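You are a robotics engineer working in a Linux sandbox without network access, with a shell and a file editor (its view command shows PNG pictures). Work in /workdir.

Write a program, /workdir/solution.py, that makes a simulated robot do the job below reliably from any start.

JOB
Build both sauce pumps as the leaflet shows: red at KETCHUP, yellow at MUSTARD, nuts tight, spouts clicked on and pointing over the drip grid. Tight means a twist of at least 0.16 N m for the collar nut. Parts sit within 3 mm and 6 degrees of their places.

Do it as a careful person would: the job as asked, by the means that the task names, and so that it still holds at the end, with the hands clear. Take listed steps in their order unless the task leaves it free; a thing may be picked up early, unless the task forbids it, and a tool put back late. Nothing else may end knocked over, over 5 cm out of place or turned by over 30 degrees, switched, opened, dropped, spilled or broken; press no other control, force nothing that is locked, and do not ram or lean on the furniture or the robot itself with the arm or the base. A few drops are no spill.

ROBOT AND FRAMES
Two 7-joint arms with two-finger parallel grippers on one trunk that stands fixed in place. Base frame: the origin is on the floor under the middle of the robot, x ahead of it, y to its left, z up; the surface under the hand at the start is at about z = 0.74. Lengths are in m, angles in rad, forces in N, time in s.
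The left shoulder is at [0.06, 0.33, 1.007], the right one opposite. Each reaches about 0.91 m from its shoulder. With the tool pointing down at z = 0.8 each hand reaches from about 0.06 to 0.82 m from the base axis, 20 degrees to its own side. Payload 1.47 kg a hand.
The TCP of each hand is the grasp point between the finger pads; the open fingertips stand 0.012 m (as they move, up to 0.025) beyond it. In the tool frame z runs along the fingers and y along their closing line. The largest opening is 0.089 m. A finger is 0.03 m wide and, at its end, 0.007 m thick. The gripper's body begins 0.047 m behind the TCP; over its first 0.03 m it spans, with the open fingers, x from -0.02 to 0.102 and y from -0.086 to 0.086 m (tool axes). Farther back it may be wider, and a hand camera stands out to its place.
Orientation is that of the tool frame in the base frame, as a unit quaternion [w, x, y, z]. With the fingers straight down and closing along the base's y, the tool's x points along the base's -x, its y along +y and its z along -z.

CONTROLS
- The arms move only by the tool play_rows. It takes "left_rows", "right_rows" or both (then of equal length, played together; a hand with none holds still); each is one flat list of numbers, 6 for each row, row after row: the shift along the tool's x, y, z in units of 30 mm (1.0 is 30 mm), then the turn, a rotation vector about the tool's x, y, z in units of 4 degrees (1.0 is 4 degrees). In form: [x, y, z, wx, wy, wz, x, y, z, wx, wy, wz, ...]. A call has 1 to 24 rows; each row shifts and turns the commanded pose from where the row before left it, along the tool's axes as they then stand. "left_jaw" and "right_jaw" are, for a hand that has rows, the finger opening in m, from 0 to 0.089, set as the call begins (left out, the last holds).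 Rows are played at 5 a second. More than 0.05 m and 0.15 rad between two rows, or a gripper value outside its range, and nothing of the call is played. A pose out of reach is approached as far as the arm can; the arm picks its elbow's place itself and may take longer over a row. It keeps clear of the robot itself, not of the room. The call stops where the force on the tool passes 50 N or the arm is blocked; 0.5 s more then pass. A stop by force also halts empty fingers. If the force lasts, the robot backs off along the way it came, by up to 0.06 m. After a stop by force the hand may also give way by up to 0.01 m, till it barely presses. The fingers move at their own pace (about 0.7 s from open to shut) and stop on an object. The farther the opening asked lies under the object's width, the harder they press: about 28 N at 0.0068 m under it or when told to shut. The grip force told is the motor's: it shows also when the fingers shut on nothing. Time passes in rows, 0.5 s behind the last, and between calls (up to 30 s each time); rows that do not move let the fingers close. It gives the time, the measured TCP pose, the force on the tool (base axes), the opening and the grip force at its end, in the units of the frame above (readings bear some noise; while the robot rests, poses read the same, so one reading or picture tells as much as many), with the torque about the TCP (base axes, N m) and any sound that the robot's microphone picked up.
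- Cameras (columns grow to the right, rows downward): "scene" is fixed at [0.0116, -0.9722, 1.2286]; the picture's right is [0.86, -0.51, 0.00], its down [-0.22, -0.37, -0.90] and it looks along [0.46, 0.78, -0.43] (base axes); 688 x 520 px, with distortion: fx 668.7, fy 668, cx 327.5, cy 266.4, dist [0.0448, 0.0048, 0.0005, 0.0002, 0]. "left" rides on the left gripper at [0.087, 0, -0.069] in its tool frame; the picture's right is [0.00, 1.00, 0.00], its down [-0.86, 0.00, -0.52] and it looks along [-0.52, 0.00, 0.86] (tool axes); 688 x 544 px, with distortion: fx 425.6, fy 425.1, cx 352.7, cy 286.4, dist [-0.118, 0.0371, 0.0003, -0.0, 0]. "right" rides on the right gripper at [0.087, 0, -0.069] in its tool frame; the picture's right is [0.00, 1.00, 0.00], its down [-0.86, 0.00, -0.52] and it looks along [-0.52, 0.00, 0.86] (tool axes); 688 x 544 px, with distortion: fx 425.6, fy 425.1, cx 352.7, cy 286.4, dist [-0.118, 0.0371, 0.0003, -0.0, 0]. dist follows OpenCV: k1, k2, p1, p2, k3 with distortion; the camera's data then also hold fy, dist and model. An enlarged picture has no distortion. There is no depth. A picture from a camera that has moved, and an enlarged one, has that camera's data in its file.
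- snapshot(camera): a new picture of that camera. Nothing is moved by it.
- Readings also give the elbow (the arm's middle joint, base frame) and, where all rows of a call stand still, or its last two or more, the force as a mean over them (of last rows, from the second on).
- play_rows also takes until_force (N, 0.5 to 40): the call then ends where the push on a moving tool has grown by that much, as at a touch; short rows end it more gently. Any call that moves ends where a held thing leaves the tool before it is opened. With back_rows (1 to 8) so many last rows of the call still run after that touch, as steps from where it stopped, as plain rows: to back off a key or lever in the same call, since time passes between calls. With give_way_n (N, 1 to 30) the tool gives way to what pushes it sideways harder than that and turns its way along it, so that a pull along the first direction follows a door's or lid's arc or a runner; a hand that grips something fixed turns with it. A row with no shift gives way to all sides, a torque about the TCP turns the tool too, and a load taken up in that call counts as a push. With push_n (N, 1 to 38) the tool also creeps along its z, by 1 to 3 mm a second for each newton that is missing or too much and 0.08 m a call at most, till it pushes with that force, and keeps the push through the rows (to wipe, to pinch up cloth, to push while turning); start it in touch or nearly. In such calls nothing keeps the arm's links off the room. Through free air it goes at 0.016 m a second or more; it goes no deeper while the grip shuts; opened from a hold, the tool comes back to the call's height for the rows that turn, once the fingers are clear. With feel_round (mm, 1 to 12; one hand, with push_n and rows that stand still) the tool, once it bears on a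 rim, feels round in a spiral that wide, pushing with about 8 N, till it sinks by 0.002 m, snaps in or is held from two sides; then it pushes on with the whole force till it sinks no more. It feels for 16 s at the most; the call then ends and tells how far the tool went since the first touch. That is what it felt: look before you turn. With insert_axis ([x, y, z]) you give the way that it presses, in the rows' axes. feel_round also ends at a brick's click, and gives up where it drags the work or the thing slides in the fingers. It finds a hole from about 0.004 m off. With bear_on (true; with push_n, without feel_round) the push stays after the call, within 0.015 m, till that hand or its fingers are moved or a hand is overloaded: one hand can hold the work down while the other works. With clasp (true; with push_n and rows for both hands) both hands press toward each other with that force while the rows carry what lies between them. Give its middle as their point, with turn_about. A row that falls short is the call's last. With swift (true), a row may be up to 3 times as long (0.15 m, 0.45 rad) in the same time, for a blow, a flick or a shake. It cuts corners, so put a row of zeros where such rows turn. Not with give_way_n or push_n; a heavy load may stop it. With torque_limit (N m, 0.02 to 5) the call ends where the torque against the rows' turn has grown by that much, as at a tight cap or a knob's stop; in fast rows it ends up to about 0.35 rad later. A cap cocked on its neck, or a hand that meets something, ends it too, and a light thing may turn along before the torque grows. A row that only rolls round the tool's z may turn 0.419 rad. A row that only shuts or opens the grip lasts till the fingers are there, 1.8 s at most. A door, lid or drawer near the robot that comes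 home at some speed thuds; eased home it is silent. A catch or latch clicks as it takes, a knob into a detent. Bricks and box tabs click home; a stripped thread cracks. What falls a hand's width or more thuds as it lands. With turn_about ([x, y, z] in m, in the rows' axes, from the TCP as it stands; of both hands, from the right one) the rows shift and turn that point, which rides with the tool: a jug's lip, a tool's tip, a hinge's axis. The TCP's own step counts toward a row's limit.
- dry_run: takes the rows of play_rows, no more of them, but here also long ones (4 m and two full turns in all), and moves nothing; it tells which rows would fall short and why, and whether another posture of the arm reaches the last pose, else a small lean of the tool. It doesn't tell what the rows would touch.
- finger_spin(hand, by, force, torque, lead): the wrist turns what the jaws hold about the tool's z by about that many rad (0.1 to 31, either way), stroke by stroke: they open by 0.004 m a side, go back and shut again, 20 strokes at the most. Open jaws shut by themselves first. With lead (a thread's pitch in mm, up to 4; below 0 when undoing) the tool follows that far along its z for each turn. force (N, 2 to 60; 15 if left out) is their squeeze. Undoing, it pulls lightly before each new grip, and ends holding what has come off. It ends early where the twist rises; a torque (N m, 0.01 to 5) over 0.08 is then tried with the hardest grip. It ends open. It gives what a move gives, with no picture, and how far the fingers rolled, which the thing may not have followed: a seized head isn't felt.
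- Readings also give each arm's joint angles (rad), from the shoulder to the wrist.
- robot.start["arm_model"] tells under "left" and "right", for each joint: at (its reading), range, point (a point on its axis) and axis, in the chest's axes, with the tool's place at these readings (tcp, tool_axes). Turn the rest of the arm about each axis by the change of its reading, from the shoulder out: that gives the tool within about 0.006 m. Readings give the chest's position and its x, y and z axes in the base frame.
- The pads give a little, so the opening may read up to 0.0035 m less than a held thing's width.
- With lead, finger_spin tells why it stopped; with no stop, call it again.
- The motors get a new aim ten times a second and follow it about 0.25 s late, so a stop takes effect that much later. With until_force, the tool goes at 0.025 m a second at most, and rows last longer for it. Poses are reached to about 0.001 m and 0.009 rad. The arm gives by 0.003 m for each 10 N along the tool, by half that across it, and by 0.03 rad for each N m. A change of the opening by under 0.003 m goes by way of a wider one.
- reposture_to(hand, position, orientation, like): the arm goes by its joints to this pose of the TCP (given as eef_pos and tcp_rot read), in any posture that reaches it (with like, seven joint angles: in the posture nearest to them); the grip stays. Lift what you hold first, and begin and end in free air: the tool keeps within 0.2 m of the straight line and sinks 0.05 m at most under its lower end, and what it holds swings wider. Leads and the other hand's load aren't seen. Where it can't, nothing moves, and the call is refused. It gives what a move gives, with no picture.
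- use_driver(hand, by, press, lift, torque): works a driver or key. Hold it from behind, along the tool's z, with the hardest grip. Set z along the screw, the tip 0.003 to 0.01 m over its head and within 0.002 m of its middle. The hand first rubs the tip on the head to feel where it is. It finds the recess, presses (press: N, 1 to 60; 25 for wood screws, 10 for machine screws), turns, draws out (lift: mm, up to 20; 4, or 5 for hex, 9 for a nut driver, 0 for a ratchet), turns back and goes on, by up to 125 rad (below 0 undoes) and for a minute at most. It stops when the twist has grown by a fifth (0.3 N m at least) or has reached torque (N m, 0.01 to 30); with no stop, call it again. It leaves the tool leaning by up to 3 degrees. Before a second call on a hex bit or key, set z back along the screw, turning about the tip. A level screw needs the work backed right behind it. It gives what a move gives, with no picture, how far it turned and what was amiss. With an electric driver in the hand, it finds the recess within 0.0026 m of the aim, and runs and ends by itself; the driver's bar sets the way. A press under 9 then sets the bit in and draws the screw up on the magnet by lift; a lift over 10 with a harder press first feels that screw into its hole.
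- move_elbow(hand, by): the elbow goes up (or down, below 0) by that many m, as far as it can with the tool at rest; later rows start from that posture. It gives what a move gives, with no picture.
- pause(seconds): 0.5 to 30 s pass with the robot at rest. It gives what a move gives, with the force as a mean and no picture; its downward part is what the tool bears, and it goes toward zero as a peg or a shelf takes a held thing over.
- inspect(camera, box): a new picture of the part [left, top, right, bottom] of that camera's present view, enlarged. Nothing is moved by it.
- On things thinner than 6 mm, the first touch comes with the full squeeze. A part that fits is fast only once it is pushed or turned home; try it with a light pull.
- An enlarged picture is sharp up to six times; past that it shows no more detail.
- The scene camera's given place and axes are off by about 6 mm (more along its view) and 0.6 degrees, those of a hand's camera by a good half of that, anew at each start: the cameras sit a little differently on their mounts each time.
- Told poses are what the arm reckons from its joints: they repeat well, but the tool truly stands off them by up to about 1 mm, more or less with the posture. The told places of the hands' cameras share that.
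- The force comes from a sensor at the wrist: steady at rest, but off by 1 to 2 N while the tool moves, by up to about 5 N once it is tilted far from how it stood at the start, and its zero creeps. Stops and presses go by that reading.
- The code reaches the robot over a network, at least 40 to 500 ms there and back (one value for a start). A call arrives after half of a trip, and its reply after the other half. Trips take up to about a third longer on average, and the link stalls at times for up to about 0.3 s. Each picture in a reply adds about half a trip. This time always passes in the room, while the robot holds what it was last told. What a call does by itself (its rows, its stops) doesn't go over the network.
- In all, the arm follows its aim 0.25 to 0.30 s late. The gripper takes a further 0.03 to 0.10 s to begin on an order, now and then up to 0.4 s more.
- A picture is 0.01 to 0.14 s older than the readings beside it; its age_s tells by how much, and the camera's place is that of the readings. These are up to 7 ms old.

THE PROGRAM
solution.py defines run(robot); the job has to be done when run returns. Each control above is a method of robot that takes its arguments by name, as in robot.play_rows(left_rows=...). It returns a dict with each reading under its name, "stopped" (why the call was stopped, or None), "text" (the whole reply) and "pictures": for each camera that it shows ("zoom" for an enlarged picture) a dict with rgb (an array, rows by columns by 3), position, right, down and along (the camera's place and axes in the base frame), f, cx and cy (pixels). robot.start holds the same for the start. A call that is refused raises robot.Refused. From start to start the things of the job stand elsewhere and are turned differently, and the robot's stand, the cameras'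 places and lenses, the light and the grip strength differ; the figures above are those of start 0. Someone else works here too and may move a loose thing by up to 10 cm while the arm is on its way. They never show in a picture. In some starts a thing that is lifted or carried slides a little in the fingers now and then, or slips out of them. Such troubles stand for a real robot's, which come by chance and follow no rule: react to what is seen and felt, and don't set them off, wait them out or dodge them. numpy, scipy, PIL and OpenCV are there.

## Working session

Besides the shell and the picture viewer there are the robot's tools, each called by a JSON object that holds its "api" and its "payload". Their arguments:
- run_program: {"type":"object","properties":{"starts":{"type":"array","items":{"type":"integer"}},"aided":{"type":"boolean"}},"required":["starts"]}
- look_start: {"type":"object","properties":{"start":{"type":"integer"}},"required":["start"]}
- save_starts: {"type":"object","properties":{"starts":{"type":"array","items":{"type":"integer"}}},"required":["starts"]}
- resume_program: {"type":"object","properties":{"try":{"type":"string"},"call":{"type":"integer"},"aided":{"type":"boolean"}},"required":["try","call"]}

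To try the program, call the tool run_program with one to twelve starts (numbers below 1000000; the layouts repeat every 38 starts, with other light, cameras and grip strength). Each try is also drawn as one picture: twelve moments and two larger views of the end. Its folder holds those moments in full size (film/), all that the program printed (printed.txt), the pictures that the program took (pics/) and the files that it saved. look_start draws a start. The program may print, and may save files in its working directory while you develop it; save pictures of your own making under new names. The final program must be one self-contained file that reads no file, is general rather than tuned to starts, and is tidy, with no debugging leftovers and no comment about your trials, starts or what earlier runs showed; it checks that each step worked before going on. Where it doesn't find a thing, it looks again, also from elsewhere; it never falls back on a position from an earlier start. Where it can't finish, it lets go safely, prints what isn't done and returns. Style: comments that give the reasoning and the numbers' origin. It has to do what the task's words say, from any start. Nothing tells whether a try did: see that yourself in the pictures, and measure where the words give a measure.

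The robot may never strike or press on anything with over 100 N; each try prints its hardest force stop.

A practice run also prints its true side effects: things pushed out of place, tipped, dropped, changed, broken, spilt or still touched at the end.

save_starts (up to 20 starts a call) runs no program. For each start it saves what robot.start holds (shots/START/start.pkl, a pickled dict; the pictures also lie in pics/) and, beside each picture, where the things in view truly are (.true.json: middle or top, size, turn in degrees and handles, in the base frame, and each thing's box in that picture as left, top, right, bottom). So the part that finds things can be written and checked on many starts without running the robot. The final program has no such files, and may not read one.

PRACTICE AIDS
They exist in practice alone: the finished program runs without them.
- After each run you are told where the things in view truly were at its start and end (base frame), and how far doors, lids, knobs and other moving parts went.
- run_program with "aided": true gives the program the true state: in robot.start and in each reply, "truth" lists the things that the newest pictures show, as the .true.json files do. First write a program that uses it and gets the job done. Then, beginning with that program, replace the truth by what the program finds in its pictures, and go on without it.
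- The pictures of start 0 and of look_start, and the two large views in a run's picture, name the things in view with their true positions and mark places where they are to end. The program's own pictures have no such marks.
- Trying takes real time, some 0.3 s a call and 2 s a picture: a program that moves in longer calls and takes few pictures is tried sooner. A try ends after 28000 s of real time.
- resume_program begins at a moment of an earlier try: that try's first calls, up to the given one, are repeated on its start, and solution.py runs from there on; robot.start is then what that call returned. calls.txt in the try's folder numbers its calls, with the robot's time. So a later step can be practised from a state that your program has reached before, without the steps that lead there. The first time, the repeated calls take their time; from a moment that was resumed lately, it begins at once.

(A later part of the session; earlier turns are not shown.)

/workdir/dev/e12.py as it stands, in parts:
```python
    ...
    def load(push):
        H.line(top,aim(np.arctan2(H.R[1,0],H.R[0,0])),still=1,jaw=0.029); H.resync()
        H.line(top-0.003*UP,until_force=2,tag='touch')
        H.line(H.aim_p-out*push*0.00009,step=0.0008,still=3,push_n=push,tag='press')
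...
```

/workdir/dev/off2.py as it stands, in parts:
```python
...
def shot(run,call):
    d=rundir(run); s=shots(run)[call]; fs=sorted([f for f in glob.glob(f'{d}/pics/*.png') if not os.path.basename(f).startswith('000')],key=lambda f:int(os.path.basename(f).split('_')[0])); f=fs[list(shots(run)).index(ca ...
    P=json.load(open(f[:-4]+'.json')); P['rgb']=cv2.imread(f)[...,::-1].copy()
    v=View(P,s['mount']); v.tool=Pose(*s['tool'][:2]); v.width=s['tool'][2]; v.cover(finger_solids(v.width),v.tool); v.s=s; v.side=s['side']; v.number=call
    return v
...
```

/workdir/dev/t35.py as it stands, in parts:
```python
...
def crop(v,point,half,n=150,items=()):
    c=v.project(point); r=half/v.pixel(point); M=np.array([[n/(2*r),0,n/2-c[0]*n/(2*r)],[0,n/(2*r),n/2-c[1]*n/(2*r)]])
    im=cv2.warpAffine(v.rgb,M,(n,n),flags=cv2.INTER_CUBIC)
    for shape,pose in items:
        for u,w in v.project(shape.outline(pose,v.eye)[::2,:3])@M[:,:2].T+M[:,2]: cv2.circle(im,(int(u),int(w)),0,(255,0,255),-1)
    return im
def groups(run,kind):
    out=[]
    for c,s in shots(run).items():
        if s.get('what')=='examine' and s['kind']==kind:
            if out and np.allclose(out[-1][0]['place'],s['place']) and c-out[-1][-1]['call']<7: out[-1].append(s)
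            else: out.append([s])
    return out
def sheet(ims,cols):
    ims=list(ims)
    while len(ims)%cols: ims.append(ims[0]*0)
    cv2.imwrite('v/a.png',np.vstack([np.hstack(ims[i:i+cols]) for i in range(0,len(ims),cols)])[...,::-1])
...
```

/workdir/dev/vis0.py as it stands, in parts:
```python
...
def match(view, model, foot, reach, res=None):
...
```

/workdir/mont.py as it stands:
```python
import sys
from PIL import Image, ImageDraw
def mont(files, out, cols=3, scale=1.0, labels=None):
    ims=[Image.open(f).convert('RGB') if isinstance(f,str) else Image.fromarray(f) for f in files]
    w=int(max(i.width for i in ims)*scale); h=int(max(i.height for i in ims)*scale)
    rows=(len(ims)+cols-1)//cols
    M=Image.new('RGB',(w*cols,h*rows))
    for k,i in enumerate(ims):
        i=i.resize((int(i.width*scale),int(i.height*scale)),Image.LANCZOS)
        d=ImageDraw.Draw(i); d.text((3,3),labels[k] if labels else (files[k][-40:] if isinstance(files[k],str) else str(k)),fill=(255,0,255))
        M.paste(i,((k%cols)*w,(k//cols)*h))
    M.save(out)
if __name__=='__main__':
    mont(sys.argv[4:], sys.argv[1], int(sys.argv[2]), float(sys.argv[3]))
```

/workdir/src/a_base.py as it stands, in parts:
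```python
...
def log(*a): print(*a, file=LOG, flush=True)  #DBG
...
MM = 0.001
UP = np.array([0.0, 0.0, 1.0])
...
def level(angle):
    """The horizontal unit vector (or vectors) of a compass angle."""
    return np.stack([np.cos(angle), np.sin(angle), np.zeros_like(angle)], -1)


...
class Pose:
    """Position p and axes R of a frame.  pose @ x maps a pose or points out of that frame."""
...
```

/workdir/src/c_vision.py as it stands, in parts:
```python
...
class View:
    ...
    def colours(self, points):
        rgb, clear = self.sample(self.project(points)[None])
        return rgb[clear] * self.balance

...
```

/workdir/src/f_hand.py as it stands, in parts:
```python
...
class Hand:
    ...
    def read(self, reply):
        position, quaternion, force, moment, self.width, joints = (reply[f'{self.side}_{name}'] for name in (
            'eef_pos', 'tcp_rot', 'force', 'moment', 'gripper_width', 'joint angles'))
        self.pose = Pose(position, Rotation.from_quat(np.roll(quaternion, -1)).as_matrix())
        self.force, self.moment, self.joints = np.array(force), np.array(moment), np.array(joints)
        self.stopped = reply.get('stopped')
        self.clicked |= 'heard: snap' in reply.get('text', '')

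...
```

```bash
cd /workdir && sed -n 1,260p src/i_job.py
```

```text
# ---------------------------------------------------------------- the job

# The leaflet's steps in their order.  on: what the part is centred on.  Then the height of its
# foot over the table where it can first touch, where the fingers let go, and where it rests.
# Ball and spring are let go at the cylinder's mouth, which is narrower than a finger.
Step = namedtuple('Step', 'on entry release rest')
STEPS = {
    'grid': Step('stand', 66, 8, 8),
    'jar': Step('stand', 66, 8, 8),
    'lid': Step('jar', 108, 101, 101),
    'cylinder': Step('lid', 123, 31, 31),
    'ball': Step('cylinder', 143, 143.5, 35),
    'spring': Step('cylinder', 143, 110.5, 36.5),
    'plunger': Step('cylinder', 143, 92, 92),
    'nut': Step('plunger', 192, 143.5, 135),
    'ring': Step('plunger', 192, 148.5, 148.5),
    'spout': Step('plunger', 192, 180, 180),
}
NUT_HOME = TABLE + 0.1295  # the nut's foot once it is screwed down
NUT_PITCH = 0.002
PATIENCE = 7               # setbacks at one step before it is given up; an impasse counts as three
TIGHT = 0.18               # N m; the task's 0.16 and the wrist sensor's noise


class Pump:
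    def __init__(self, colour, x):
        self.colour, self.x = colour, x  # its well's place along the stand
        self.parts = {}


class Job(Worker):
    def __init__(self, robot):
        super().__init__(robot)
        self.pumps, self.last_seen = [], None

    def read_labels(self):
        """KETCHUP is printed on red and MUSTARD on yellow, on the wall in front of each well."""
        stand, views, votes = self.stand.pose, self.first_views, 0
        for look_again in (False, True):
            if look_again:
                front = stand @ [0, -0.2, 0.35]
                views = self.overlook(min(self.hands, key=lambda h: apart(h.shoulder, front)), front)
            for side in (-1, 1):
                label = stand @ (lattice(side * WELL_X + spread(36, 4), [-31], [37, 46, 55]) * MM)
                for view in self.bench.views_of(views, label.mean(0) - 0.004 * stand.R[:, 1]):
                    rgb = view.colours(label)
                    votes += side * (is_colour('red', rgb).sum() - is_colour('yellow', rgb).sum())
            log('labels', votes)  #DBG
            if abs(votes) > 30:
                self.pumps = [Pump('red', np.sign(votes) * WELL_X), Pump('yellow', -np.sign(votes) * WELL_X)]
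                return
        raise Setback('the labels on the stand could not be read')

    def seat(self, kind, pump, height):
        """A part's pose at that height over its seat: on what it goes into, as last measured."""
        stand, base = self.stand.pose, pump.parts.get(STEPS[kind].on)
        point = stand @ (np.array([0, RECESS_Y, 0] if kind == 'grid' else [pump.x, WELL_Y, 0]) * MM)
        R = stand.R @ turn(-np.pi / 2 * UP) if kind == 'spout' else stand.R
        return Pose(base.pose @ (base.shape.height * UP) if base else point, R).at_height(TABLE + height * MM)

    def goal(self, kind, pump):
        step = STEPS[kind]
        return Place(self.seat(kind, pump, step.release), (step.entry - step.release + 14) * MM)

    def loose(self, kind, colour=None):
        return [t for t in self.bench.all(kind) if not t.pump and not t.fallen and t.colour in (None, colour or t.colour)]

    # Taking and setting down.

    def take(self, hand, thing, tool, before, width, opening):
        """Go from the pose before onto the part, shut the fingers, and check that they hold it."""
        self.go(hand, before, opening)
        if hand.lower(tool) and np.linalg.norm(hand.pose.p - tool.p) > 0.0025:
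            trouble = 'met something at'
        else:
            hand.set_jaw(0.0)
            if abs(hand.width - width) < 0.003:
                hand.thing, hand.hold, hand.held_width = thing, hand.pose.inverse() @ thing.pose, hand.width
                # The fingers centre the part along their closing line; along the pads it stays put.
                hand.hold.p[1] = (tool.inverse() @ thing.pose).p[1]
                hand.likeness = None
                return self.bench.things.remove(thing)
            hand.set_jaw(opening)
            trouble = 'did not close on'
        hand.move(before)
        if thing.fallen or any(apart(thing.middle, miss) < 0.005 for miss in self.misses):
            self.forget(thing)
        self.misses.append(thing.middle)
        raise Setback(f'the fingers {trouble} the {thing}')

    def pick(self, thing, route):
        hand, grip, spin = route.hand, GRIPS[thing.kind], spun(route.first_spin)
        if not self.measure(hand, thing, (thing.pose @ spin @ route.grasp).R):
            self.forget(thing)
            raise Setback(f'the {thing} is not where it was seen')
        tool = thing.pose @ spin @ route.grasp
        above = tool.shifted((thing.shape.height - grip.tips[0] * MM + 0.01) * UP)
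        self.take(hand, thing, tool, above, grip.width * MM, route.opening)
        hand.hold = hand.hold @ spin
        self.memorise(hand)
        hand.move(hand.target.shifted(0.035 * UP))  # clear of the trays' rims and holders

    def let_go(self, hand, opening):
        thing, hand.thing = hand.thing, None
        thing.pose = hand.pose @ hand.hold
        self.bench.things.append(thing)
        hand.set_jaw(opening)
        hand.move(hand.target.shifted((thing.shape.height - GRIPS[thing.kind].tips[0] * MM + 0.012) * UP))

    def stand_up(self, thing, rescue):
        """Take a fallen part, turn it in the air, let it go at a free spot, and see how it stands."""
        hand, tool = rescue.hand, thing.pose @ rescue.grasp
        self.take(hand, thing, tool, tool @ BACK_OFF, rescue.width, rescue.opening)
        hand.move(hand.target.shifted(0.035 * UP))
        tool = rescue.release @ hand.hold.inverse()
        self.go(hand, tool.shifted(0.015 * UP))
        hand.lower(tool.shifted(-0.004 * UP), 2.5, 0.02)
        log('  release', hand.pose @ hand.hold, versus(thing, hand.pose @ hand.hold))  #DBG
        hand.thing, self.last_seen = None, rescue.release.p
        hand.set_jaw(rescue.opening)
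        hand.move(hand.target @ BACK_OFF)
        hand.move(hand.target.shifted((2 * thing.shape.reach) * UP))
        if self.examine(thing.kind, [rescue.release @ thing.shape.middle]):
            self.last_seen = None

    def forget(self, thing):
        self.bench.things.remove(thing)
        self.last_seen = thing.pose.p

    def set_down(self, hand, pose, opening):
        """Stand the held part at a free place."""
        thing = hand.thing
        self.go(hand, pose.shifted(0.035 * UP) @ hand.hold.inverse())
        self.gauge(hand)
        goal = pose @ hand.hold.inverse()
        hand.move(goal.shifted(0.02 * UP))
        hand.lower(goal.shifted(-0.0015 * UP), 3.0)
        self.let_go(hand, opening)
        thing.pose = pose

    def foresee(self, kind):
        """A planner for the table as it will be once that step is done."""
        kinds = list(STEPS)[:list(STEPS).index(kind) + 1]
        built = [Thing(k, self.seat(k, pump, STEPS[k].rest)) for k in kinds for pump in self.pumps]
        return Planner(Bench([t for t in self.bench.things if t.kind not in kinds] + built), self.hands)

    def hemmed_in(self, steps):
        """A part to move now, because the growing pumps will make it, or one behind it, hard to reach."""
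        for kind in steps:
            later = self.foresee(kind)
            for thing in self.loose(kind):
                then = later.route(thing, Place(thing.pose), None)
                if not then or then.cost > 2.5:
                    now = self.planner.route(thing, Place(thing.pose), None)
                    if now and (not then or now.cost < then.cost - 1):
                        return thing
                    if not then and (other := self.planner.blocker(thing)):
                        return other

    def relay(self, thing, pump):
        """Move a part to where a hand can take it in a way that suits its seat."""
        pump = next((p for p in self.pumps if p.colour == thing.colour), pump)
        later = self.goal(thing.kind, pump), self.foresee(thing.kind)
        plan = self.planner.relay(thing, *later) or self.close_planner.relay(thing, *later)
        if not plan:
            self.forget(thing)
            raise Impasse(f'no hand can move the {thing}')
        _, spot, route = plan
        log(f'RELAY {thing}', thing.pose, '->', spot.pose, route.hand.side, route.grasp, round(plan[0], 2))  #DBG
        self.pick(thing, route)
        self.set_down(route.hand, spot.pose @ spun(route.last_spin), route.opening)

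    # Building.

    def sight_seat(self, kind, pump, route):
        """Measure what the part goes into, with the hand turned as it will be for that."""
        seat = self.seat(kind, pump, STEPS[kind].entry) @ spun(route.last_spin)
        focus = seat.at_height(TABLE + 0.015).p if kind == 'grid' else seat.p
        return self.measure(route.hand, pump.parts.get(STEPS[kind].on, self.stand), (seat @ route.grasp).R, focus)

    def insert(self, pump, route, sighted):
        """Lower the held part onto its seat.  If it won't go in, measure both again."""
        hand, kind = route.hand, route.hand.thing.kind
        for attempt in range(3 if hand.likeness else 1):  # a part that can't be gauged is better gripped anew
            if (attempt or not sighted) and not self.sight_seat(kind, pump, route):
                self.last_seen = self.stand.pose.p
                raise Setback(f'the {STEPS[kind].on} is not where it was seen')
            goal = self.goal(kind, pump)
            above = goal.pose.shifted(goal.rise * UP) @ spun(route.last_spin)
            self.go(hand, above @ hand.hold.inverse())
            if self.gauge(hand):
                hand.move(above @ hand.hold.inverse())
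            log('  above', hand.pose @ hand.hold, versus(hand.thing, hand.pose @ hand.hold))  #DBG
            home, hand.clicked = (above @ hand.hold.inverse()).shifted(-goal.rise * UP), False
            if self.press_home(hand, hand.aimed(home)):
                for force in (10.0, 20.0) if kind == 'spout' else ():
                    if not hand.clicked:
                        hand.lower(hand.target.shifted(-0.01 * UP), force, 0.01)
                if hand.clicked or kind != 'spout':
                    return self.centre(hand, pump)
            hand.move(hand.target.at_height(home.p[2] + goal.rise))
        raise Setback(f'the {hand.thing} does not go in')

    def press_home(self, hand, home):
        """Down to the pose.  A part that catches is lifted clear and tried where its seat is
        then likeliest; sliding would only drag the loose parts below along."""
        kind, goal = hand.thing.kind, home
        beyond = {'ball': 0.0, 'spring': 0.0, 'nut': 0.008, 'spout': 0.006}.get(kind, 0.0015)
        guard = 6.0 if kind in ('grid', 'jar', 'lid') else 3.0  # more would tip a tall part in the fingers
        play = 0.0014 if kind == 'cylinder' else 0.0009          # from how far off a part finds its way in
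        sense = 1 if STEPS[kind].on == 'plunger' else -1        # a hole goes toward what it bears on, a peg away
        offsets = lattice(spread(0.0036, 0.0003), spread(0.0036, 0.0003), [0])
        odds, finds = np.exp(-(apart(offsets, 0) / 0.002) ** 2), np.exp(-(apart(offsets[:, None], offsets) / play) ** 4)
        hand.follow([], still=4)
        for attempt in range(12):
            idle = hand.force, hand.moment
            hand.lower(goal.shifted(-beyond * UP), guard, 0.016 if attempt else 0.032)
            left = hand.pose.p[2] - home.p[2]
            if left < 0.002:
                log(f'  depth left {left * 1e3:.1f} after {attempt}', ((hand.pose.p - home.p) * 1e3)[:2].round(1))  #DBG
                return True
            if kind == 'cylinder' and 0.07 < left < 0.089:
                # It catches on a step inside the lid; 89.3 mm from home only its narrow nose is in there.
                log(f'  stir {left * 1e3:.1f}', ((hand.pose.p - home.p) * 1e3)[:2].round(1))  #DBG
                hand.stir(goal.shifted(0.0893 * UP))
                continue
            hand.follow([hand.target.shifted(-0.0015 * UP)], still=4)
            # The wrist tells to about 8 mm where the part bears, and so on which side the seat lies.
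            side = sense * np.cross(UP, hand.torque_about((hand.pose @ hand.hold).p, *idle)) / max((hand.force - idle[0])[2], 3.0)
            log(f'  caught {left * 1e3:.1f}', ((hand.pose.p - home.p) * 1e3)[:2].round(1), (hand.force - idle[0]).round(1), (side * 1e3)[:2].round())  #DBG
            ways = offsets - (hand.pose.p - home.p) * [1, 1, 0]
            odds *= (1.1 - finds[apart(ways, 0).argmin()]) * np.exp(unit(ways) @ side / max(0.012, np.linalg.norm(side) / 1.5))
            goal = home.shifted(offsets[(finds @ odds).argmax()])
            clear = hand.target.p[2] + 0.007
            hand.follow([hand.target.at_height(clear), goal.at_height(clear)], still=4)
        return False

    def centre(self, hand, pump):
        """Jar, lid and cylinder each have 1.5 mm of play; keep that from adding up."""
        off = (self.seat('jar', pump, 0).p - (hand.pose @ hand.hold).p) * [1, 1, 0]
        if hand.thing.kind not in ('grid', 'ball', 'spring') and np.linalg.norm(off) > 0.001:
            hand.lower(hand.target.shifted(off), 3.0, 0.005)

    def look_into(self, hand, pump):
        """What lies in a pump's cylinder.  From above, the ball is a plain disc with a glint over
        twice as bright as the floor round it; the spring, mirrored in that disc, mottles it."""
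        mouth = self.seat('ball', pump, STEPS['ball'].entry)
        R = aim(hand.bearing(mouth.p), CAMERA_TILT)
        self.go(hand, Pose(mouth.p + 0.17 * UP - R @ CAMERA, R))
        view = hand.look(mouth.p + lattice([-0.02, 0.02], [-0.02, 0.02], [0]))
        ball = self.seat('ball', pump, STEPS['ball'].rest + 8).p
        core, disc, floor = (view.colours(ball + np.kron(np.linspace(*radii, 12)[:, None], level(np.arange(90) * np.pi / 45)) * MM).mean(1)
                             for radii in ((0, 3), (3.5, 6), (9.8, 10.8)))
        glint, mottling = np.percentile(core, 99) / np.median(floor), np.ptp(np.percentile(disc, [10, 90])) / np.median(disc)
        log(f'  bore c{view.number} glint {glint:.2f} disc {np.median(disc) / np.median(floor):.2f} mottling {mottling:.2f}'); note(kind='bore', pose=mouth, what='bore')  #DBG
        return [] if glint < 1.5 else ['ball'] if mottling < 0.22 else ['ball', 'spring']

    def check_seat(self, hand, thing, pump):
```

```bash
cd /workdir && sed -n 261,500p src/i_job.py
```

```text
        """Whether a picture, from here or from another side, shows the part where it belongs."""
        seat = self.seat(thing.kind, pump, STEPS[thing.kind].rest)
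        if thing.kind in ('ball', 'spring'):
            thing.pose = seat
            return thing.kind in self.look_into(hand, pump)
        for R in (hand.pose.R, aim(hand.bearing(seat.p) - np.copysign(1.0, -hand.roll(hand.pose)), 0.2)):
            thing.pose = seat
            seen = self.measure(hand, thing, R)
            log('  seat', seen, ((thing.pose.p - seat.p) * 1e3).round(1), 'well', ((thing.pose.p - self.seat('jar', pump, 0).p) * 1e3)[:2].round(1), round(np.degrees(wrap(thing.pose.yaw - seat.yaw)), 1))  #DBG
            if seen and apart(thing.pose.p, seat.p) < 0.005 and abs(wrap(thing.pose.yaw - seat.yaw)) < 0.07:
                return True
        return False

    def choose(self, kind, pump):
        """The loose part that is the handiest for this pump, and its route if there is a direct one."""
        others = [p for p in self.pumps if p is not pump and kind not in p.parts and kind != 'grid']
        options = []
        for thing in self.loose(kind, pump.colour):
            route = self.planner.route(thing, Place(thing.pose), self.goal(kind, pump), GRIPS[kind].lean)
            cost = route.cost if route else 5.0
            for other in others if not thing.colour else ():  # mind what that leaves for the other pump
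                rival = self.planner.route(thing, Place(thing.pose), self.goal(kind, other), GRIPS[kind].lean)
                cost -= rival.cost if rival else 5.0
            options.append((cost, thing, route))
        if not options:
            self.last_seen = self.stand.pose.p
            raise Impasse(f'no {kind} stands ready')
        return min(options, key=lambda option: option[0])[1:]

    def fit_part(self, kind, pump):
        for thing in [t for t in self.bench.all(*RIGHTING) if t.fallen and not t.pump]:
            if rescue := self.planner.rescue(thing):
                return self.stand_up(thing, rescue)
            if other := self.planner.blocker(thing):
                return self.relay(other, pump)
            if rescue := self.close_planner.rescue(thing):
                return self.stand_up(thing, rescue)
        if kind in ('jar', 'cylinder', 'plunger') and not any(kind in p.parts for p in self.pumps):  # these add height
            while thing := self.hemmed_in(list(STEPS)[list(STEPS).index(kind) + 1:]):
                self.relay(thing, pump)
        thing, route = self.choose(kind, pump)
        if not route:
            reachable = self.planner.route(thing, Place(thing.pose), None)
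            return self.relay(thing if reachable else self.planner.blocker(thing) or thing, pump)
        log(f'ROUTE {thing}', thing.pose, route.hand.side, route.grasp, f'cost {route.cost:.2f} opening {route.opening}')  #DBG
        hand, sighted = route.hand, self.sight_seat(kind, pump, route)
        try:
            self.pick(thing, route)
            self.insert(pump, route, sighted)
        except Slip:  # over its seat it may have dropped home, but a spout would not be clicked on
            if kind == 'spout' or apart((hand.pose @ hand.hold).p, self.goal(kind, pump).pose.p) > 0.03:
                raise
        self.let_go(hand, route.opening)
        if not self.check_seat(hand, thing, pump):
            self.forget(thing)
            raise Setback(f'the {thing} is not on its seat')
        thing.pump, pump.parts[kind] = pump, thing

    # The collar nut.  The cylinder is not keyed to the lid and turns along unless it is pressed
    # down, and the nut slides in a grip from 20 N on.  So the fingertips turn it from on top.

    def strokes(self, nut):
        """A hand, and the longest clockwise run of poses in which its fingertips stand on the nut."""
        top = nut.pose @ (nut.shape.height * UP)
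        for tilt in (0.0, 0.1, 0.2, 0.3, 0.45):
            for hand in sorted(self.hands, key=lambda h: apart(h.shoulder, top)):
                room, runs = self.planner.room(hand, 0.029, nut, nut.pose), [[]]
                for heading in hand.bearing(top) + np.arange(1.7, -1.7, -0.14):
                    R = aim(heading, tilt)
                    pose = Pose(top - R @ [-0.015 * (tilt > 0), 0, fingertip(0.029)], R)
                    if hand.reaches(pose.shifted(0.01 * UP)) and room(pose) > 0.005:
                        runs[-1].append(pose)
                    else:
                        runs.append([])
                if max(map(len, runs)) > 10:
                    return hand, max(runs, key=len)
        raise Setback('no hand has room to turn the nut')

    def twist(self, hand, start, angles, pushes):
        """One stroke under a push.  Gives the nut's height at its end and the twist then felt."""
        idle = hand.force, hand.moment
        if not hand.lower(start.shifted(-0.02 * UP), 3.0):
            raise Setback('the fingertips did not find the nut')
        touch = hand.target
        for push in pushes:
            # A push bends the arm outward; give way by its 1.3 N/mm so as not to shove the stand.
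            sideways_force = (hand.force - idle[0]) * [1, 1, 0]
            hand.follow([hand.target.shifted(np.clip(sideways_force / 1300, -0.004, 0.004))], still=2, push_n=push)
        tips = np.array([-0.015 * (start.R[2, 0] > 0.05), 0, fingertip(hand.width)])
        hand.follow([hand.target.turned(-a * UP, hand.target @ tips) for a in angles], still=0, push_n=pushes[-1])
        axis = hand.pose @ tips
        felt = hand.torque_about(axis, *idle)[2]
        # The push has taken the command about 0.7 mm deeper for each newton; unbend the same way.
        hand.target = hand.target.shifted(-0.0007 * pushes[-1] * UP)
        end = touch.turned(-angles[-1] * UP, touch @ tips)
        hand.follow(between(hand.target, end, 0.01) + [end.shifted(0.01 * UP)])
        if hand.stopped:
            hand.move(end.shifted(0.01 * UP))
        log(f'  stroke foot {axis[2] - 0.019:.4f} twist {felt:.3f}', axis, [(t['name'][-3:], t['centre'], t['yaw']) for t in TRUTH if apart(np.array(t['centre']), axis) < 0.02 and t['name'][-3:] in ('nut', 'der', 'lid')])  #DBG
        return axis[2] - SHAPES['nut'].height, felt

    def tighten(self, pump):
        nut = pump.parts['nut']
        hand, poses = self.strokes(nut)
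        start, foot, sweep = poses[0], nut.pose.p[2], 0.14 * (len(poses) - 1)
        log('NUT', hand.side, start, sweep)  #DBG
        self.go(hand, start.shifted(0.055 * UP), 0.029)  # over the plunger's rod
        hand.move(start.shifted(0.012 * UP))
        axis, before, down, pressed = nut.pose.p, np.inf, False, 0
        for _ in range(int(45 / sweep)):  # it is down after three turns; allow for seven
            hover = start.shifted((foot - nut.pose.p[2] + 0.008) * UP)
            back = (hover.yaw - hand.target.yaw + 0.5) % (2 * np.pi) - 0.5
            hand.follow([hover.turned(-a * UP, axis) for a in np.linspace(back, 0, int(abs(back) / 0.13) + 2)])
            if down:
                foot, felt = self.twist(hand, hover, np.arange(1, 25) * 0.04, (12, 24, 36, 36))
                pressed += felt > TIGHT
            else:
                foot, felt = self.twist(hand, hover, np.arange(1, len(poses)) * 0.14, (12, 12))
                stalled = before - foot < 0.5 * NUT_PITCH * sweep / (2 * np.pi)
                before, down = foot, foot < NUT_HOME + 0.003 * stalled
            if pressed == 2:
                break
        hand.move(hand.target.shifted(0.055 * UP))
        nut.pose = nut.pose.at_height(foot)
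        if pressed < 2:
            raise Setback('the nut does not come tight')
        nut.pose = nut.pose.at_height(NUT_HOME)
        pump.parts['tight nut'] = nut
        self.follow_stand(hand)
        self.measure(hand, nut, hand.pose.R)
        log('  off the well', ((nut.pose.p - self.seat('jar', pump, 0).p) * 1e3).round(1))  #DBG

    def follow_stand(self, hand):
        before, recess = self.stand.pose, self.seat('grid', self.pumps[0], 15).p
        if self.measure(hand, self.stand, aim(hand.bearing(recess), 0.4), recess):
            now, self.stand.pose = self.stand.pose, before
            self.shift_stand(now)

    # Going on after a setback.

    def empty_hands(self):
        for hand in self.hands:
            if hand.has_lost_hold():
                hand.thing, self.last_seen = None, hand.pose.p
                hand.move(hand.target.shifted(0.03 * UP))
            if hand.thing:
                opening = GRIPS[hand.thing.kind].openings[-1] * MM
                hand.thing.pose = hand.pose @ hand.hold
                for spot in self.planner.spots(hand.thing, hand.pose.p):
                    spin = self.planner.best_spin(hand, hand.thing, spot, hand.hold.inverse(), opening)[1]
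                    if spin is not None:
                        self.set_down(hand, spot.pose @ spun(spin), opening)
                        break

    def recover(self):
        self.empty_hands()
        if self.last_seen is not None:
            near, self.last_seen = self.last_seen, None
            self.search(near)

    def achieve(self, name, pump):
        """Repeat a step until the pump has that part.  A round may only clear the way."""
        log(f'STEP {name} {pump.colour} c{CALLS[0]} cpu {time.process_time():.0f} wall {time.time() - T0:.0f}'); checkpoint(self)  #DBG
        setbacks = 0
        for _ in range(15):
            if name in pump.parts or setbacks >= PATIENCE:
                break
            try:
                self.recover()
                if name in STEPS:
                    self.fit_part(name, pump)
                else:
                    self.tighten(pump)
            except Setback as setback:
                log('SETBACK', setback)  #DBG
                print(f'{name} of the {pump.colour} pump: {setback}')
                setbacks += 3 if isinstance(setback, Impasse) else 1
        if name not in pump.parts:
            raise Setback(f'gave up on the {name} of the {pump.colour} pump')

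    def steps(self):
        """The leaflet's steps as (name, pump).  The pumps share the grid."""
        for kind in STEPS:
            for pump in self.pumps[:1] if kind == 'grid' else self.pumps:
                yield from [(kind, pump)] + [('tight nut', pump)] * (kind == 'nut')

    def build(self):
        if not self.pumps:
            self.take_stock()
            if self.bench.missing():
                self.search()
            if not self.bench.all('stand'):
                raise Setback('the stand was not found')
            self.read_labels()
        for name, pump in self.steps():
            self.achieve(name, pump)


def checkpoint(job):  #DBG
    plain = lambda t: dict(kind=t.kind, p=t.pose.p, R=t.pose.R, colour=t.colour, pump=t.pump and t.pump.colour, solids=[(s.pose.p, s.pose.R, s.half, s.is_round) for s in t.shape.solids] if t.kind in ('tray', 'leaflet') else None)  #DBG
    pickle.dump(dict(calls=CALLS[0], things=[plain(t) for t in job.bench.things], pumps=[(p.colour, p.x, list(p.parts)) for p in job.pumps], mounts=[h.mount for h in job.hands], parked=[h.side for h in job.parked]), open(f'state{CALLS[0]}.pkl', 'wb'))  #DBG
def restore(job, S):  #DBG
    CALLS[0] = S['calls']; job.pumps = [Pump(c, x) for c, x, _ in S['pumps']]; job.parked = [h for h in job.hands if h.side in S['parked']]  #DBG
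    for h, m in zip(job.hands, S['mounts']): h.mount = m  #DBG
    for d in S['things']:  #DBG
        t = Thing(d['kind'], Pose(d['p'], d['R']), d['colour'], d['solids'] and Shape([Solid(Pose(p, R), h, r) for p, R, h, r in d['solids']], [])); job.bench.things.append(t)  #DBG
        if t.kind == 'tray': t.shape = tray(int(np.sign(t.shape.solids[8].pose.p[0])))  #DBG
        for p, (_, _, names) in zip(job.pumps, S['pumps']):  #DBG
            if d['pump'] == p.colour: t.pump = p; p.parts.update({n: t for n in names if n.split()[-1] == t.kind})  #DBG
RESUME = None  #DBG
def run(robot):
    if RESUME:  #DBG
        robot.start = pickle.load(open(RESUME.rsplit('/', 1)[0] + '/start.pkl', 'rb'))  #DBG
    pickle.dump(dict(robot.start), open('start.pkl', 'wb'))  #DBG
    job = Job(robot)
    if RESUME:  #DBG
        restore(job, pickle.load(open(RESUME, 'rb'))); r = job.hands[0].call('pause', seconds=0.5); job.hands[1].read(r)  #DBG
    try:
        job.build()
        print('Both pumps are built.')
    except Setback as setback:
        undone = [f'{name} ({pump.colour} pump)' for name, pump in job.steps() if name not in pump.parts]
        print(f'Stopped: {setback}.  Not done: {", ".join(undone) or "everything"}.')
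    except Exception: log(traceback.format_exc()); return  #DBG
    try:
        job.empty_hands()
        for hand in job.hands:
            job.park(hand)
    except Setback as setback:
        print(f'The hands are not put away: {setback}.')
    log('END', [list(p.parts) for p in job.pumps], f'cpu {time.process_time():.0f}')  #DBG
```

```bash
cd /workdir && grep -h "bore c" runs/03[3-7]*/log.txt | awk '{print $4,$6,$8}' | sort -k3 -n | column -c 200; cat dev/off2.py; cat dev/t34.py dev/t35.py; cat dev/mk.sh
```

```text
import glob, json, sys, os, re
sys.path.insert(0,'/workdir')
from mont import mont
os.chdir('/workdir')
for f in sorted(glob.glob('/workdir/src/*.py')): exec(compile(open(f).read(),f,'exec'))
def log(*a): print(*a)
STARTS=[0,1,2,3,4,5,6,7,9,10,17,18]
M0={'right':np.array([0.739,-0.783,-5.96,3.4842,-5.8495,-3.3948])*1e-3,'left':np.array([-1.3492,0.9469,7.3325,1.8042,1.0737,0.5131])*1e-3}
def loadv(f,mount=None):
    d=pickle.load(open(f,'rb'))
    if 'picture' in d:
        d['picture']['rgb']=cv2.imdecode(d['picture']['rgb'],1)
        v=View(d['picture'],d['mount'] if mount is None else mount); p,R,w=d['tool']; v.note=d.get('note')
    else:
        pos,ax=d['told']
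        v=View(dict(rgb=cv2.imdecode(d['rgb'],1),position=pos,right=ax[:,0],down=ax[:,1],along=ax[:,2],f=d['f'][0],fy=d['f'][1],cx=d['c'][0],cy=d['c'][1],dist=d['dist']),np.zeros(6) if mount is None else mount)
        p,R,w=d['tool']
    v.tool=Pose(p,R); v.width=w; v.cover(finger_solids(w),v.tool); v.name=os.path.basename(f); v.side='left' if 'left' in v.name else 'right'
    return v
def runviews(s,pat='',run='021'): return [loadv(f) for f in sorted(glob.glob(f'/workdir/runs/{run}_start{s}/v*.pkl')) if re.search(pat,os.path.basename(f))]
def runtruth(s,run='021'): return pickle.load(open(f'/workdir/runs/{run}_start{s}/truth.pkl','rb'))
def tfoot(t): return np.r_[t['centre'][:2], t['centre'][2]-t['size'][2]/2]
def draw(v,items,k=1,img=None):
    img=cv2.resize(v.rgb,None,fx=k,fy=k,interpolation=cv2.INTER_CUBIC) if img is None else img
    for shape,pose in items:
        for u,w in v.project(shape.outline(pose,v.eye)[:,:3]):
            if abs(u)<2000 and abs(w)<2000: cv2.circle(img,(int(round(((u+.5)*k-.5)*8)),int(round(((w+.5)*k-.5)*8))),5,(255,0,255),-1,cv2.LINE_AA,3)
    return img
def residuals(v,shape,pose):
    eye=pose.inverse()@v.eye; out=[]
    for e in shape.edges[:6]+[s.flanks(eye) for s in shape.flanks]:
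        e=shape.visible(e,eye)
        if len(e)<3: out.append('-'); continue
        E=np.c_[pose@e[:,:3],e[:,3:]@pose.R.T]
        found,n,hit,clear=find_edges(v,E,3); px=v.project(E[:,:3])
        rad=unit(e[:,:3]*[1,1,0])@pose.R.T
        g=((v.project(E[:,:3]+1e-3*rad)-px)*n).sum(1); miss=((found-px)*n).sum(1)
        m=hit&(np.abs(g)>0.5)
        out.append(f'{np.median(miss[m]/g[m]):+.2f}±{np.std(miss[m]/g[m]):.2f}({m.sum()}/{clear.sum()})' if m.sum()>2 else '-')
    return ' '.join(out)
def calviews(s,pat=''):
    M=pickle.load(open('/workdir/dev/mounts.pkl','rb')); vs=runviews(s,pat)
    for v in vs: v.remount(M[s,v.side])
    return vs
def rect(views,pose,hx,hy,z,res):
    xs,ys=spread(hx,res),spread(hy,res)[::-1]
    G=pose@np.stack(list(np.meshgrid(xs,ys))+[np.full((len(ys),len(xs)),z)],-1); tot=0; W=1e-6
    for v in views:
        rgb,ok=v.sample(v.project(G)); w=(ok*np.exp(-(apart(G,v.eye)/0.2)**2))[...,None]; tot=tot+rgb*w; W=W+w
    return tot/W
def ruler(img,hx,hy,res,step=0.01):
    img=np.ascontiguousarray(np.clip(img,0,255).astype(np.uint8)); H,W=img.shape[:2]
    for x in spread(hx,step):
        u=int(round(W//2+x/res)); cv2.line(img,(u,0),(u,6),(255,0,255),1)
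        if round(x/step)%2==0: cv2.putText(img,str(round(x*1e3)),(u-10,18),0,0.35,(255,0,255))
    for y in spread(hy,step):
        w=int(round(H//2-y/res)); cv2.line(img,(0,w),(6,w),(255,0,255),1)
        if round(y/step)%2==0: cv2.putText(img,str(round(y*1e3)),(8,w+4),0,0.35,(255,0,255))
    return img
def tune(make,par,cases,leeway=[.01,.01,0,0,0,.05],iters=4,span=3,prior=1.0):
    """cases: (views,pose). make(**par)->Shape. Joint GN on params with per-case planar pose."""
    names=list(par); x=np.array([par[n] for n in names],float); x0=x.copy(); poses=[c[1] for c in cases]
    def rows(S,eye): return np.concatenate(S.edges+[s.flanks(eye) for s in S.flanks])
    for it in range(iters):
        S=make(**dict(zip(names,x))); Sd=[make(**dict(zip(names,x+1e-6*d))) for d in np.eye(len(x))]
        H=np.eye(len(x))/prior**2; g=(x0-x)/prior**2; Q=[]
        for i,(vs,_) in enumerate(cases):
            poses[i],q=fit(vs,S,poses[i],leeway); P=poses[i]; Q.append(np.sort(q)[-2:].mean())
            n=len(x); Hc=np.zeros((n+6,n+6)); gc=np.zeros(n+6); Hc[n:,n:]=np.diag(1/(np.array(leeway)+1e-7)**2)
            for v in vs:
                eye=P.inverse()@v.eye; e=rows(S,eye); vis=~np.any([s.hides(e[:,:3],eye) for s in S.solids],0)
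                E=np.c_[P@e[:,:3],e[:,3:]@P.R.T][vis]; f,nn,hit,_=find_edges(v,E,span if it<2 else 2); px=v.project(E[:,:3]); miss=((f-px)*nn).sum(1)
                J=[]
                for s2 in Sd:
                    e2=rows(s2,eye); J.append(((v.project(P@e2[vis,:3])-px)*nn).sum(1)/1e-6 if len(e2)==len(e) else 0*miss)
                J+=[((v.project(E[:,:3]+1e-5*m)-px)*nn).sum(1)/1e-5 for m in list(np.eye(3))+[np.cross(a,E[:,:3]-P.p) for a in np.eye(3)]]
                J=np.stack(J,1); w=hit/(1+(miss/(1.0 if it<2 else .6))**2); Hc+=J.T@(J*w[:,None]); gc+=J.T@(w*miss)
            K=Hc[:n,n:]@np.linalg.inv(Hc[n:,n:]); H+=Hc[:n,:n]-K@Hc[n:,:n]; g+=gc[:n]-K@gc[n:]
        x=x+np.linalg.solve(H,g)
    print(' '.join(f'{n}={a:.2f}±{s:.2f}' for n,a,s in zip(names,x,np.sqrt(np.diag(np.linalg.inv(H))))),'q',np.round(np.percentile(Q,[0,50,100]),2))
    return dict(zip(names,x)),poses
_SH={}
def rundir(run): return run if str(run).startswith('/') else (glob.glob(f'/workdir/runs/{run}') + glob.glob(f'/workdir/runs/{run}*'))[0]
def shots(run):
    d=rundir(run)
    if d not in _SH: _SH[d]={s['call']:s for s in pickle.load(open(d+'/shots.pkl','rb'))}
    return _SH[d]
def shot(run,call):
    d=rundir(run); s=shots(run)[call]; fs=sorted([f for f in glob.glob(f'{d}/pics/*.png') if not os.path.basename(f).startswith('000')],key=lambda f:int(os.path.basename(f).split('_')[0])); f=fs[list(shots(run)).index(call)-len(shots(run))]
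    P=json.load(open(f[:-4]+'.json')); P['rgb']=cv2.imread(f)[...,::-1].copy()
    v=View(P,s['mount']); v.tool=Pose(*s['tool'][:2]); v.width=s['tool'][2]; v.cover(finger_solids(v.width),v.tool); v.s=s; v.side=s['side']; v.number=call
    return v
def loadstate(run,call):
    S=pickle.load(open(f'{rundir(run)}/state{call}.pkl','rb'))
    class R: start=pickle.load(open(f'{rundir(run)}/start.pkl','rb'))
    job=Job(R); restore(job,S); return job
exec(open('/workdir/dev/off2.py').read())
# run statecall kind call call ... : identify from these close-ups, then plan
run,st,kind=sys.argv[1],int(sys.argv[2]),sys.argv[3]
job=loadstate(run,st); views=[shot(run,int(c)) for c in sys.argv[4:]]; place=views[0].s['place']
t0=time.time(); m,thing=Searcher(job.bench,kind).identify(views,place); TRUTH[:]=views[0].s['truth']
print(m,thing and (thing.pose,versus(thing)),time.time()-t0)
if thing:
    job.bench.things.append(thing)
    cv2.imwrite('v/a.png',np.hstack([cv2.resize(draw(v,[(FALLEN[kind],thing.pose)]),None,fx=.5,fy=.5,interpolation=cv2.INTER_AREA) for v in views])[...,::-1])
    for p in (job.planner,job.close_planner):
        r=p.can_take(thing); print(r and (r.hand.side,r.grasp,r.opening),time.time()-t0)
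exec(open('/workdir/dev/off2.py').read())
def crop(v,point,half,n=150,items=()):
    c=v.project(point); r=half/v.pixel(point); M=np.array([[n/(2*r),0,n/2-c[0]*n/(2*r)],[0,n/(2*r),n/2-c[1]*n/(2*r)]])
    im=cv2.warpAffine(v.rgb,M,(n,n),flags=cv2.INTER_CUBIC)
    for shape,pose in items:
        for u,w in v.project(shape.outline(pose,v.eye)[::2,:3])@M[:,:2].T+M[:,2]: cv2.circle(im,(int(u),int(w)),0,(255,0,255),-1)
    return im
def groups(run,kind):
    out=[]
    for c,s in shots(run).items():
        if s.get('what')=='examine' and s['kind']==kind:
            if out and np.allclose(out[-1][0]['place'],s['place']) and c-out[-1][-1]['call']<7: out[-1].append(s)
            else: out.append([s])
    return out
def sheet(ims,cols):
    ims=list(ims)
    while len(ims)%cols: ims.append(ims[0]*0)
    cv2.imwrite('v/a.png',np.vstack([np.hstack(ims[i:i+cols]) for i in range(0,len(ims),cols)])[...,::-1])
if __name__=='__main__':
    ims=[]
    for run,p in (('037_start22',(0.790,-0.118,0.748)),('036_start3',(0.753,0.008,0.748))):
        for g in groups(run,'ball'):
            if apart(g[0]['place'],np.array(p))<0.02 and len(ims)<32:
                row=[crop(shot(run,s['call']),np.array(p),0.02,160) for s in g]; ims+=row+[row[0]*0]*(4-len(row)); print(run,[s['call'] for s in g])
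    sheet(ims,8)
#!/bin/bash
# mk.sh [resume-state-path] [experiment-file] | final
cd /workdir
if [ "$1" = final ]; then cat src/*.py | grep -v '#DBG$' > solution.py
else cat src/*.py $2 > solution.py; [ -n "$1" ] && sed -i "s|^RESUME = None|RESUME = '/workdir/$1'|" solution.py; fi
python3 -m py_compile solution.py && wc -l solution.pybash: column: command not found
```

```bash
cd /workdir && cat > dev/t36.py <<'E'
exec(open('/workdir/dev/t35.py').read().split("if __name__")[0])
rows=[]
for d in sorted(glob.glob('/workdir/runs/03[3-7]*')):
    if not os.path.exists(d+'/log.txt'): continue
    step=None
    for l in open(d+'/log.txt'):
        if l.startswith('STEP'): step=l.split()[1]
        m=re.match(r'  bore c(\d+) glint (\S+) disc (\S+) mottling (\S+)',l)
        if m: rows.append((d,step,int(m[1]),*map(float,m.groups()[1:])))
rows.sort(key=lambda r:(r[1],r[3]))
for r in rows: print(os.path.basename(r[0]),*r[1:],end=' | ')
pickle.dump(rows,open('dev/bores.pkl','wb'))
E
python3 dev/t36.py
```

```text
Traceback (most recent call last):
  File "/workdir/dev/t36.py", line 10, in <module>
    rows.sort(key=lambda r:(r[1],r[3]))
    ~~~~~~~~~^^^^^^^^^^^^^^^^^^^^^^^^^^
TypeError: '<' not supported between instances of 'str' and 'NoneType'
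```

```bash
cd /workdir && sed -i 's/step=None/step="?"/' dev/t36.py && python3 dev/t36.py | tr '|' '\n' | awk '{printf "%s %s %s %s/%s/%s | ", substr($1,1,3) substr($1,10),$2,$3,$4,$5,$6} END {print ""}'
```

```text
0349 ? 229 0.95/0.89/1.21 | 03413 ? 205 1.13/0.7/1.2 | 03615 ball 669 0.89/0.87/1.05 | 03727 ball 395 5.33/3.92/0.07 | 03726 ball 386 5.35/3.57/0.05 | 03720 ball 349 6.05/2.14/0.07 | 03725 ball 335 6.27/2.93/0.05 | 03727 ball 372 6.46/4.42/0.06 | 03725 ball 312 6.58/2.72/0.06 | 03720 ball 326 6.71/2.63/0.07 | 03724 ball 442 6.87/4.27/0.08 | 03724 ball 469 7.36/2.18/0.07 | 03612 ball 460 8.17/2.18/0.08 | 03721 ball 539 8.68/2.39/0.07 | 03614 ball 604 8.78/2.77/0.06 | 0365 ball 553 8.8/2.48/0.08 | 03723 ball 331 9.4/3.28/0.05 | 0368 ball 518 9.42/2.58/0.09 | 03615 ball 1297 9.45/3.46/0.07 | 03721 ball 515 9.69/2.97/0.09 | 0368 ball 491 9.85/3.42/0.09 | 03722 ball 836 10.9/4.0/0.06 | 03614 ball 577 11.23/3.8/0.14 | 03726 ball 361 11.46/4.29/0.08 | 03723 ball 354 13.09/4.24/0.07 | 03612 ball 487 13.34/5.11/0.08 | 03727 spring 457 1.49/1.13/0.39 | 03726 spring 462 1.83/1.13/0.39 | 03727 spring 420 2.07/1.11/0.42 | 03724 spring 496 2.41/1.1/0.44 | 03726 spring 411 2.51/1.15/0.38 | 03612 spring 535 2.63/1.15/0.61 | 03725 spring 358 2.87/1.12/0.36 | 03720 spring 373 3.21/1.17/0.4 | 03723 spring 381 3.39/1.12/0.44 | 03725 spring 383 3.4/1.18/0.47 | 0368 spring 557 3.62/1.15/0.37 | 03614 spring 630 3.66/1.12/0.5 | 0368 spring 868 4.15/1.17/0.5 | 03721 spring 567 4.18/1.15/0.48 | 03614 spring 659 4.23/1.18/0.48 | 03724 spring 523 4.24/1.2/0.45 | 03723 spring 410 4.48/1.19/0.46 | 03721 spring 592 4.57/1.19/0.45 | 03720 spring 400 4.58/1.2/0.51 | 03612 spring 511 5.39/1.2/0.59 |    // | 
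```

```bash
cd /workdir && cat > dev/t37.py <<'E'
exec(open('/workdir/dev/t35.py').read().split("if __name__")[0])
rows=pickle.load(open('dev/bores.pkl','rb')); ims=[]
pick=rows[:3]+rows[3:8]+rows[26:34]+rows[-8:]
for d,step,c,*st in pick:
    v=shot(d,c); mouth=Pose(*v.s['pose']); p=mouth.p-0.1*UP
    im=crop(v,p,0.022,160); cv2.putText(im,f'{step} {st[0]}',(2,12),0,.4,(255,0,255)); ims.append(im)
sheet(ims,8)
E
python3 dev/t37.py
```

```text
(no output)
```

View /workdir/v/a.png

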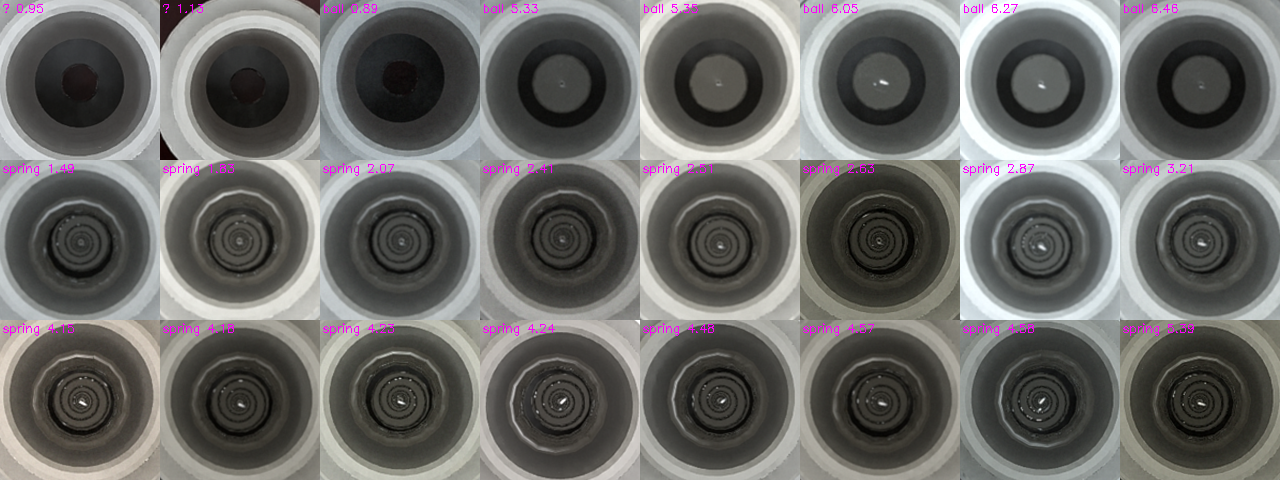

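```bash
cd /workdir && cat > dev/t37.py <<'E'
exec(open('/workdir/dev/t35.py').read().split("if __name__")[0])
rows=pickle.load(open('dev/bores.pkl','rb')); out={}
for d,step,c,*st in rows:
    view=shot(d,c); mouth=Pose(*view.s['pose']); ball=mouth.p-0.1*UP
    res=[]
    for off in ([0,0,0],[.0015,0,0],[0,.0015,0],[-.0015,0,0],[0,-.0015,0]):
        core,disc,floor,wall=(view.colours(ball+off + np.kron(np.linspace(*radii, 12)[:, None], level(np.arange(90) * np.pi / 45)) * MM).mean(1) for radii in ((0,3),(2.5, 5.5), (9.8, 10.8),(15.5,17.5)))
        res.append([np.percentile(disc,70)/np.median(wall),np.ptp(np.percentile(disc, [10, 90])) / np.median(disc),np.median(floor)/np.median(wall)])
    k='empty' if st[0]<1.2 else step
    out.setdefault(k,[]).append(res)
for k,v in out.items():
    v=np.array(v); print(k,'centred',v[:,0].min(0).round(2),v[:,0].max(0).round(2),'off',v.min((0,1)).round(2),v.max((0,1)).round(2))
E
python3 dev/t37.py
```

```text
empty centred [0.29 0.8  0.34] [0.41 1.17 0.44] off [0.29 0.56 0.3 ] [0.56 1.46 0.49]
ball centred [1.02 0.05 0.2 ] [1.11 0.15 0.5 ] off [1.   0.05 0.19] [1.16 0.18 0.57]
spring centred [0.97 0.33 0.79] [1.09 0.65 0.88] off [0.9  0.32 0.78] [1.11 0.66 0.9 ]
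```

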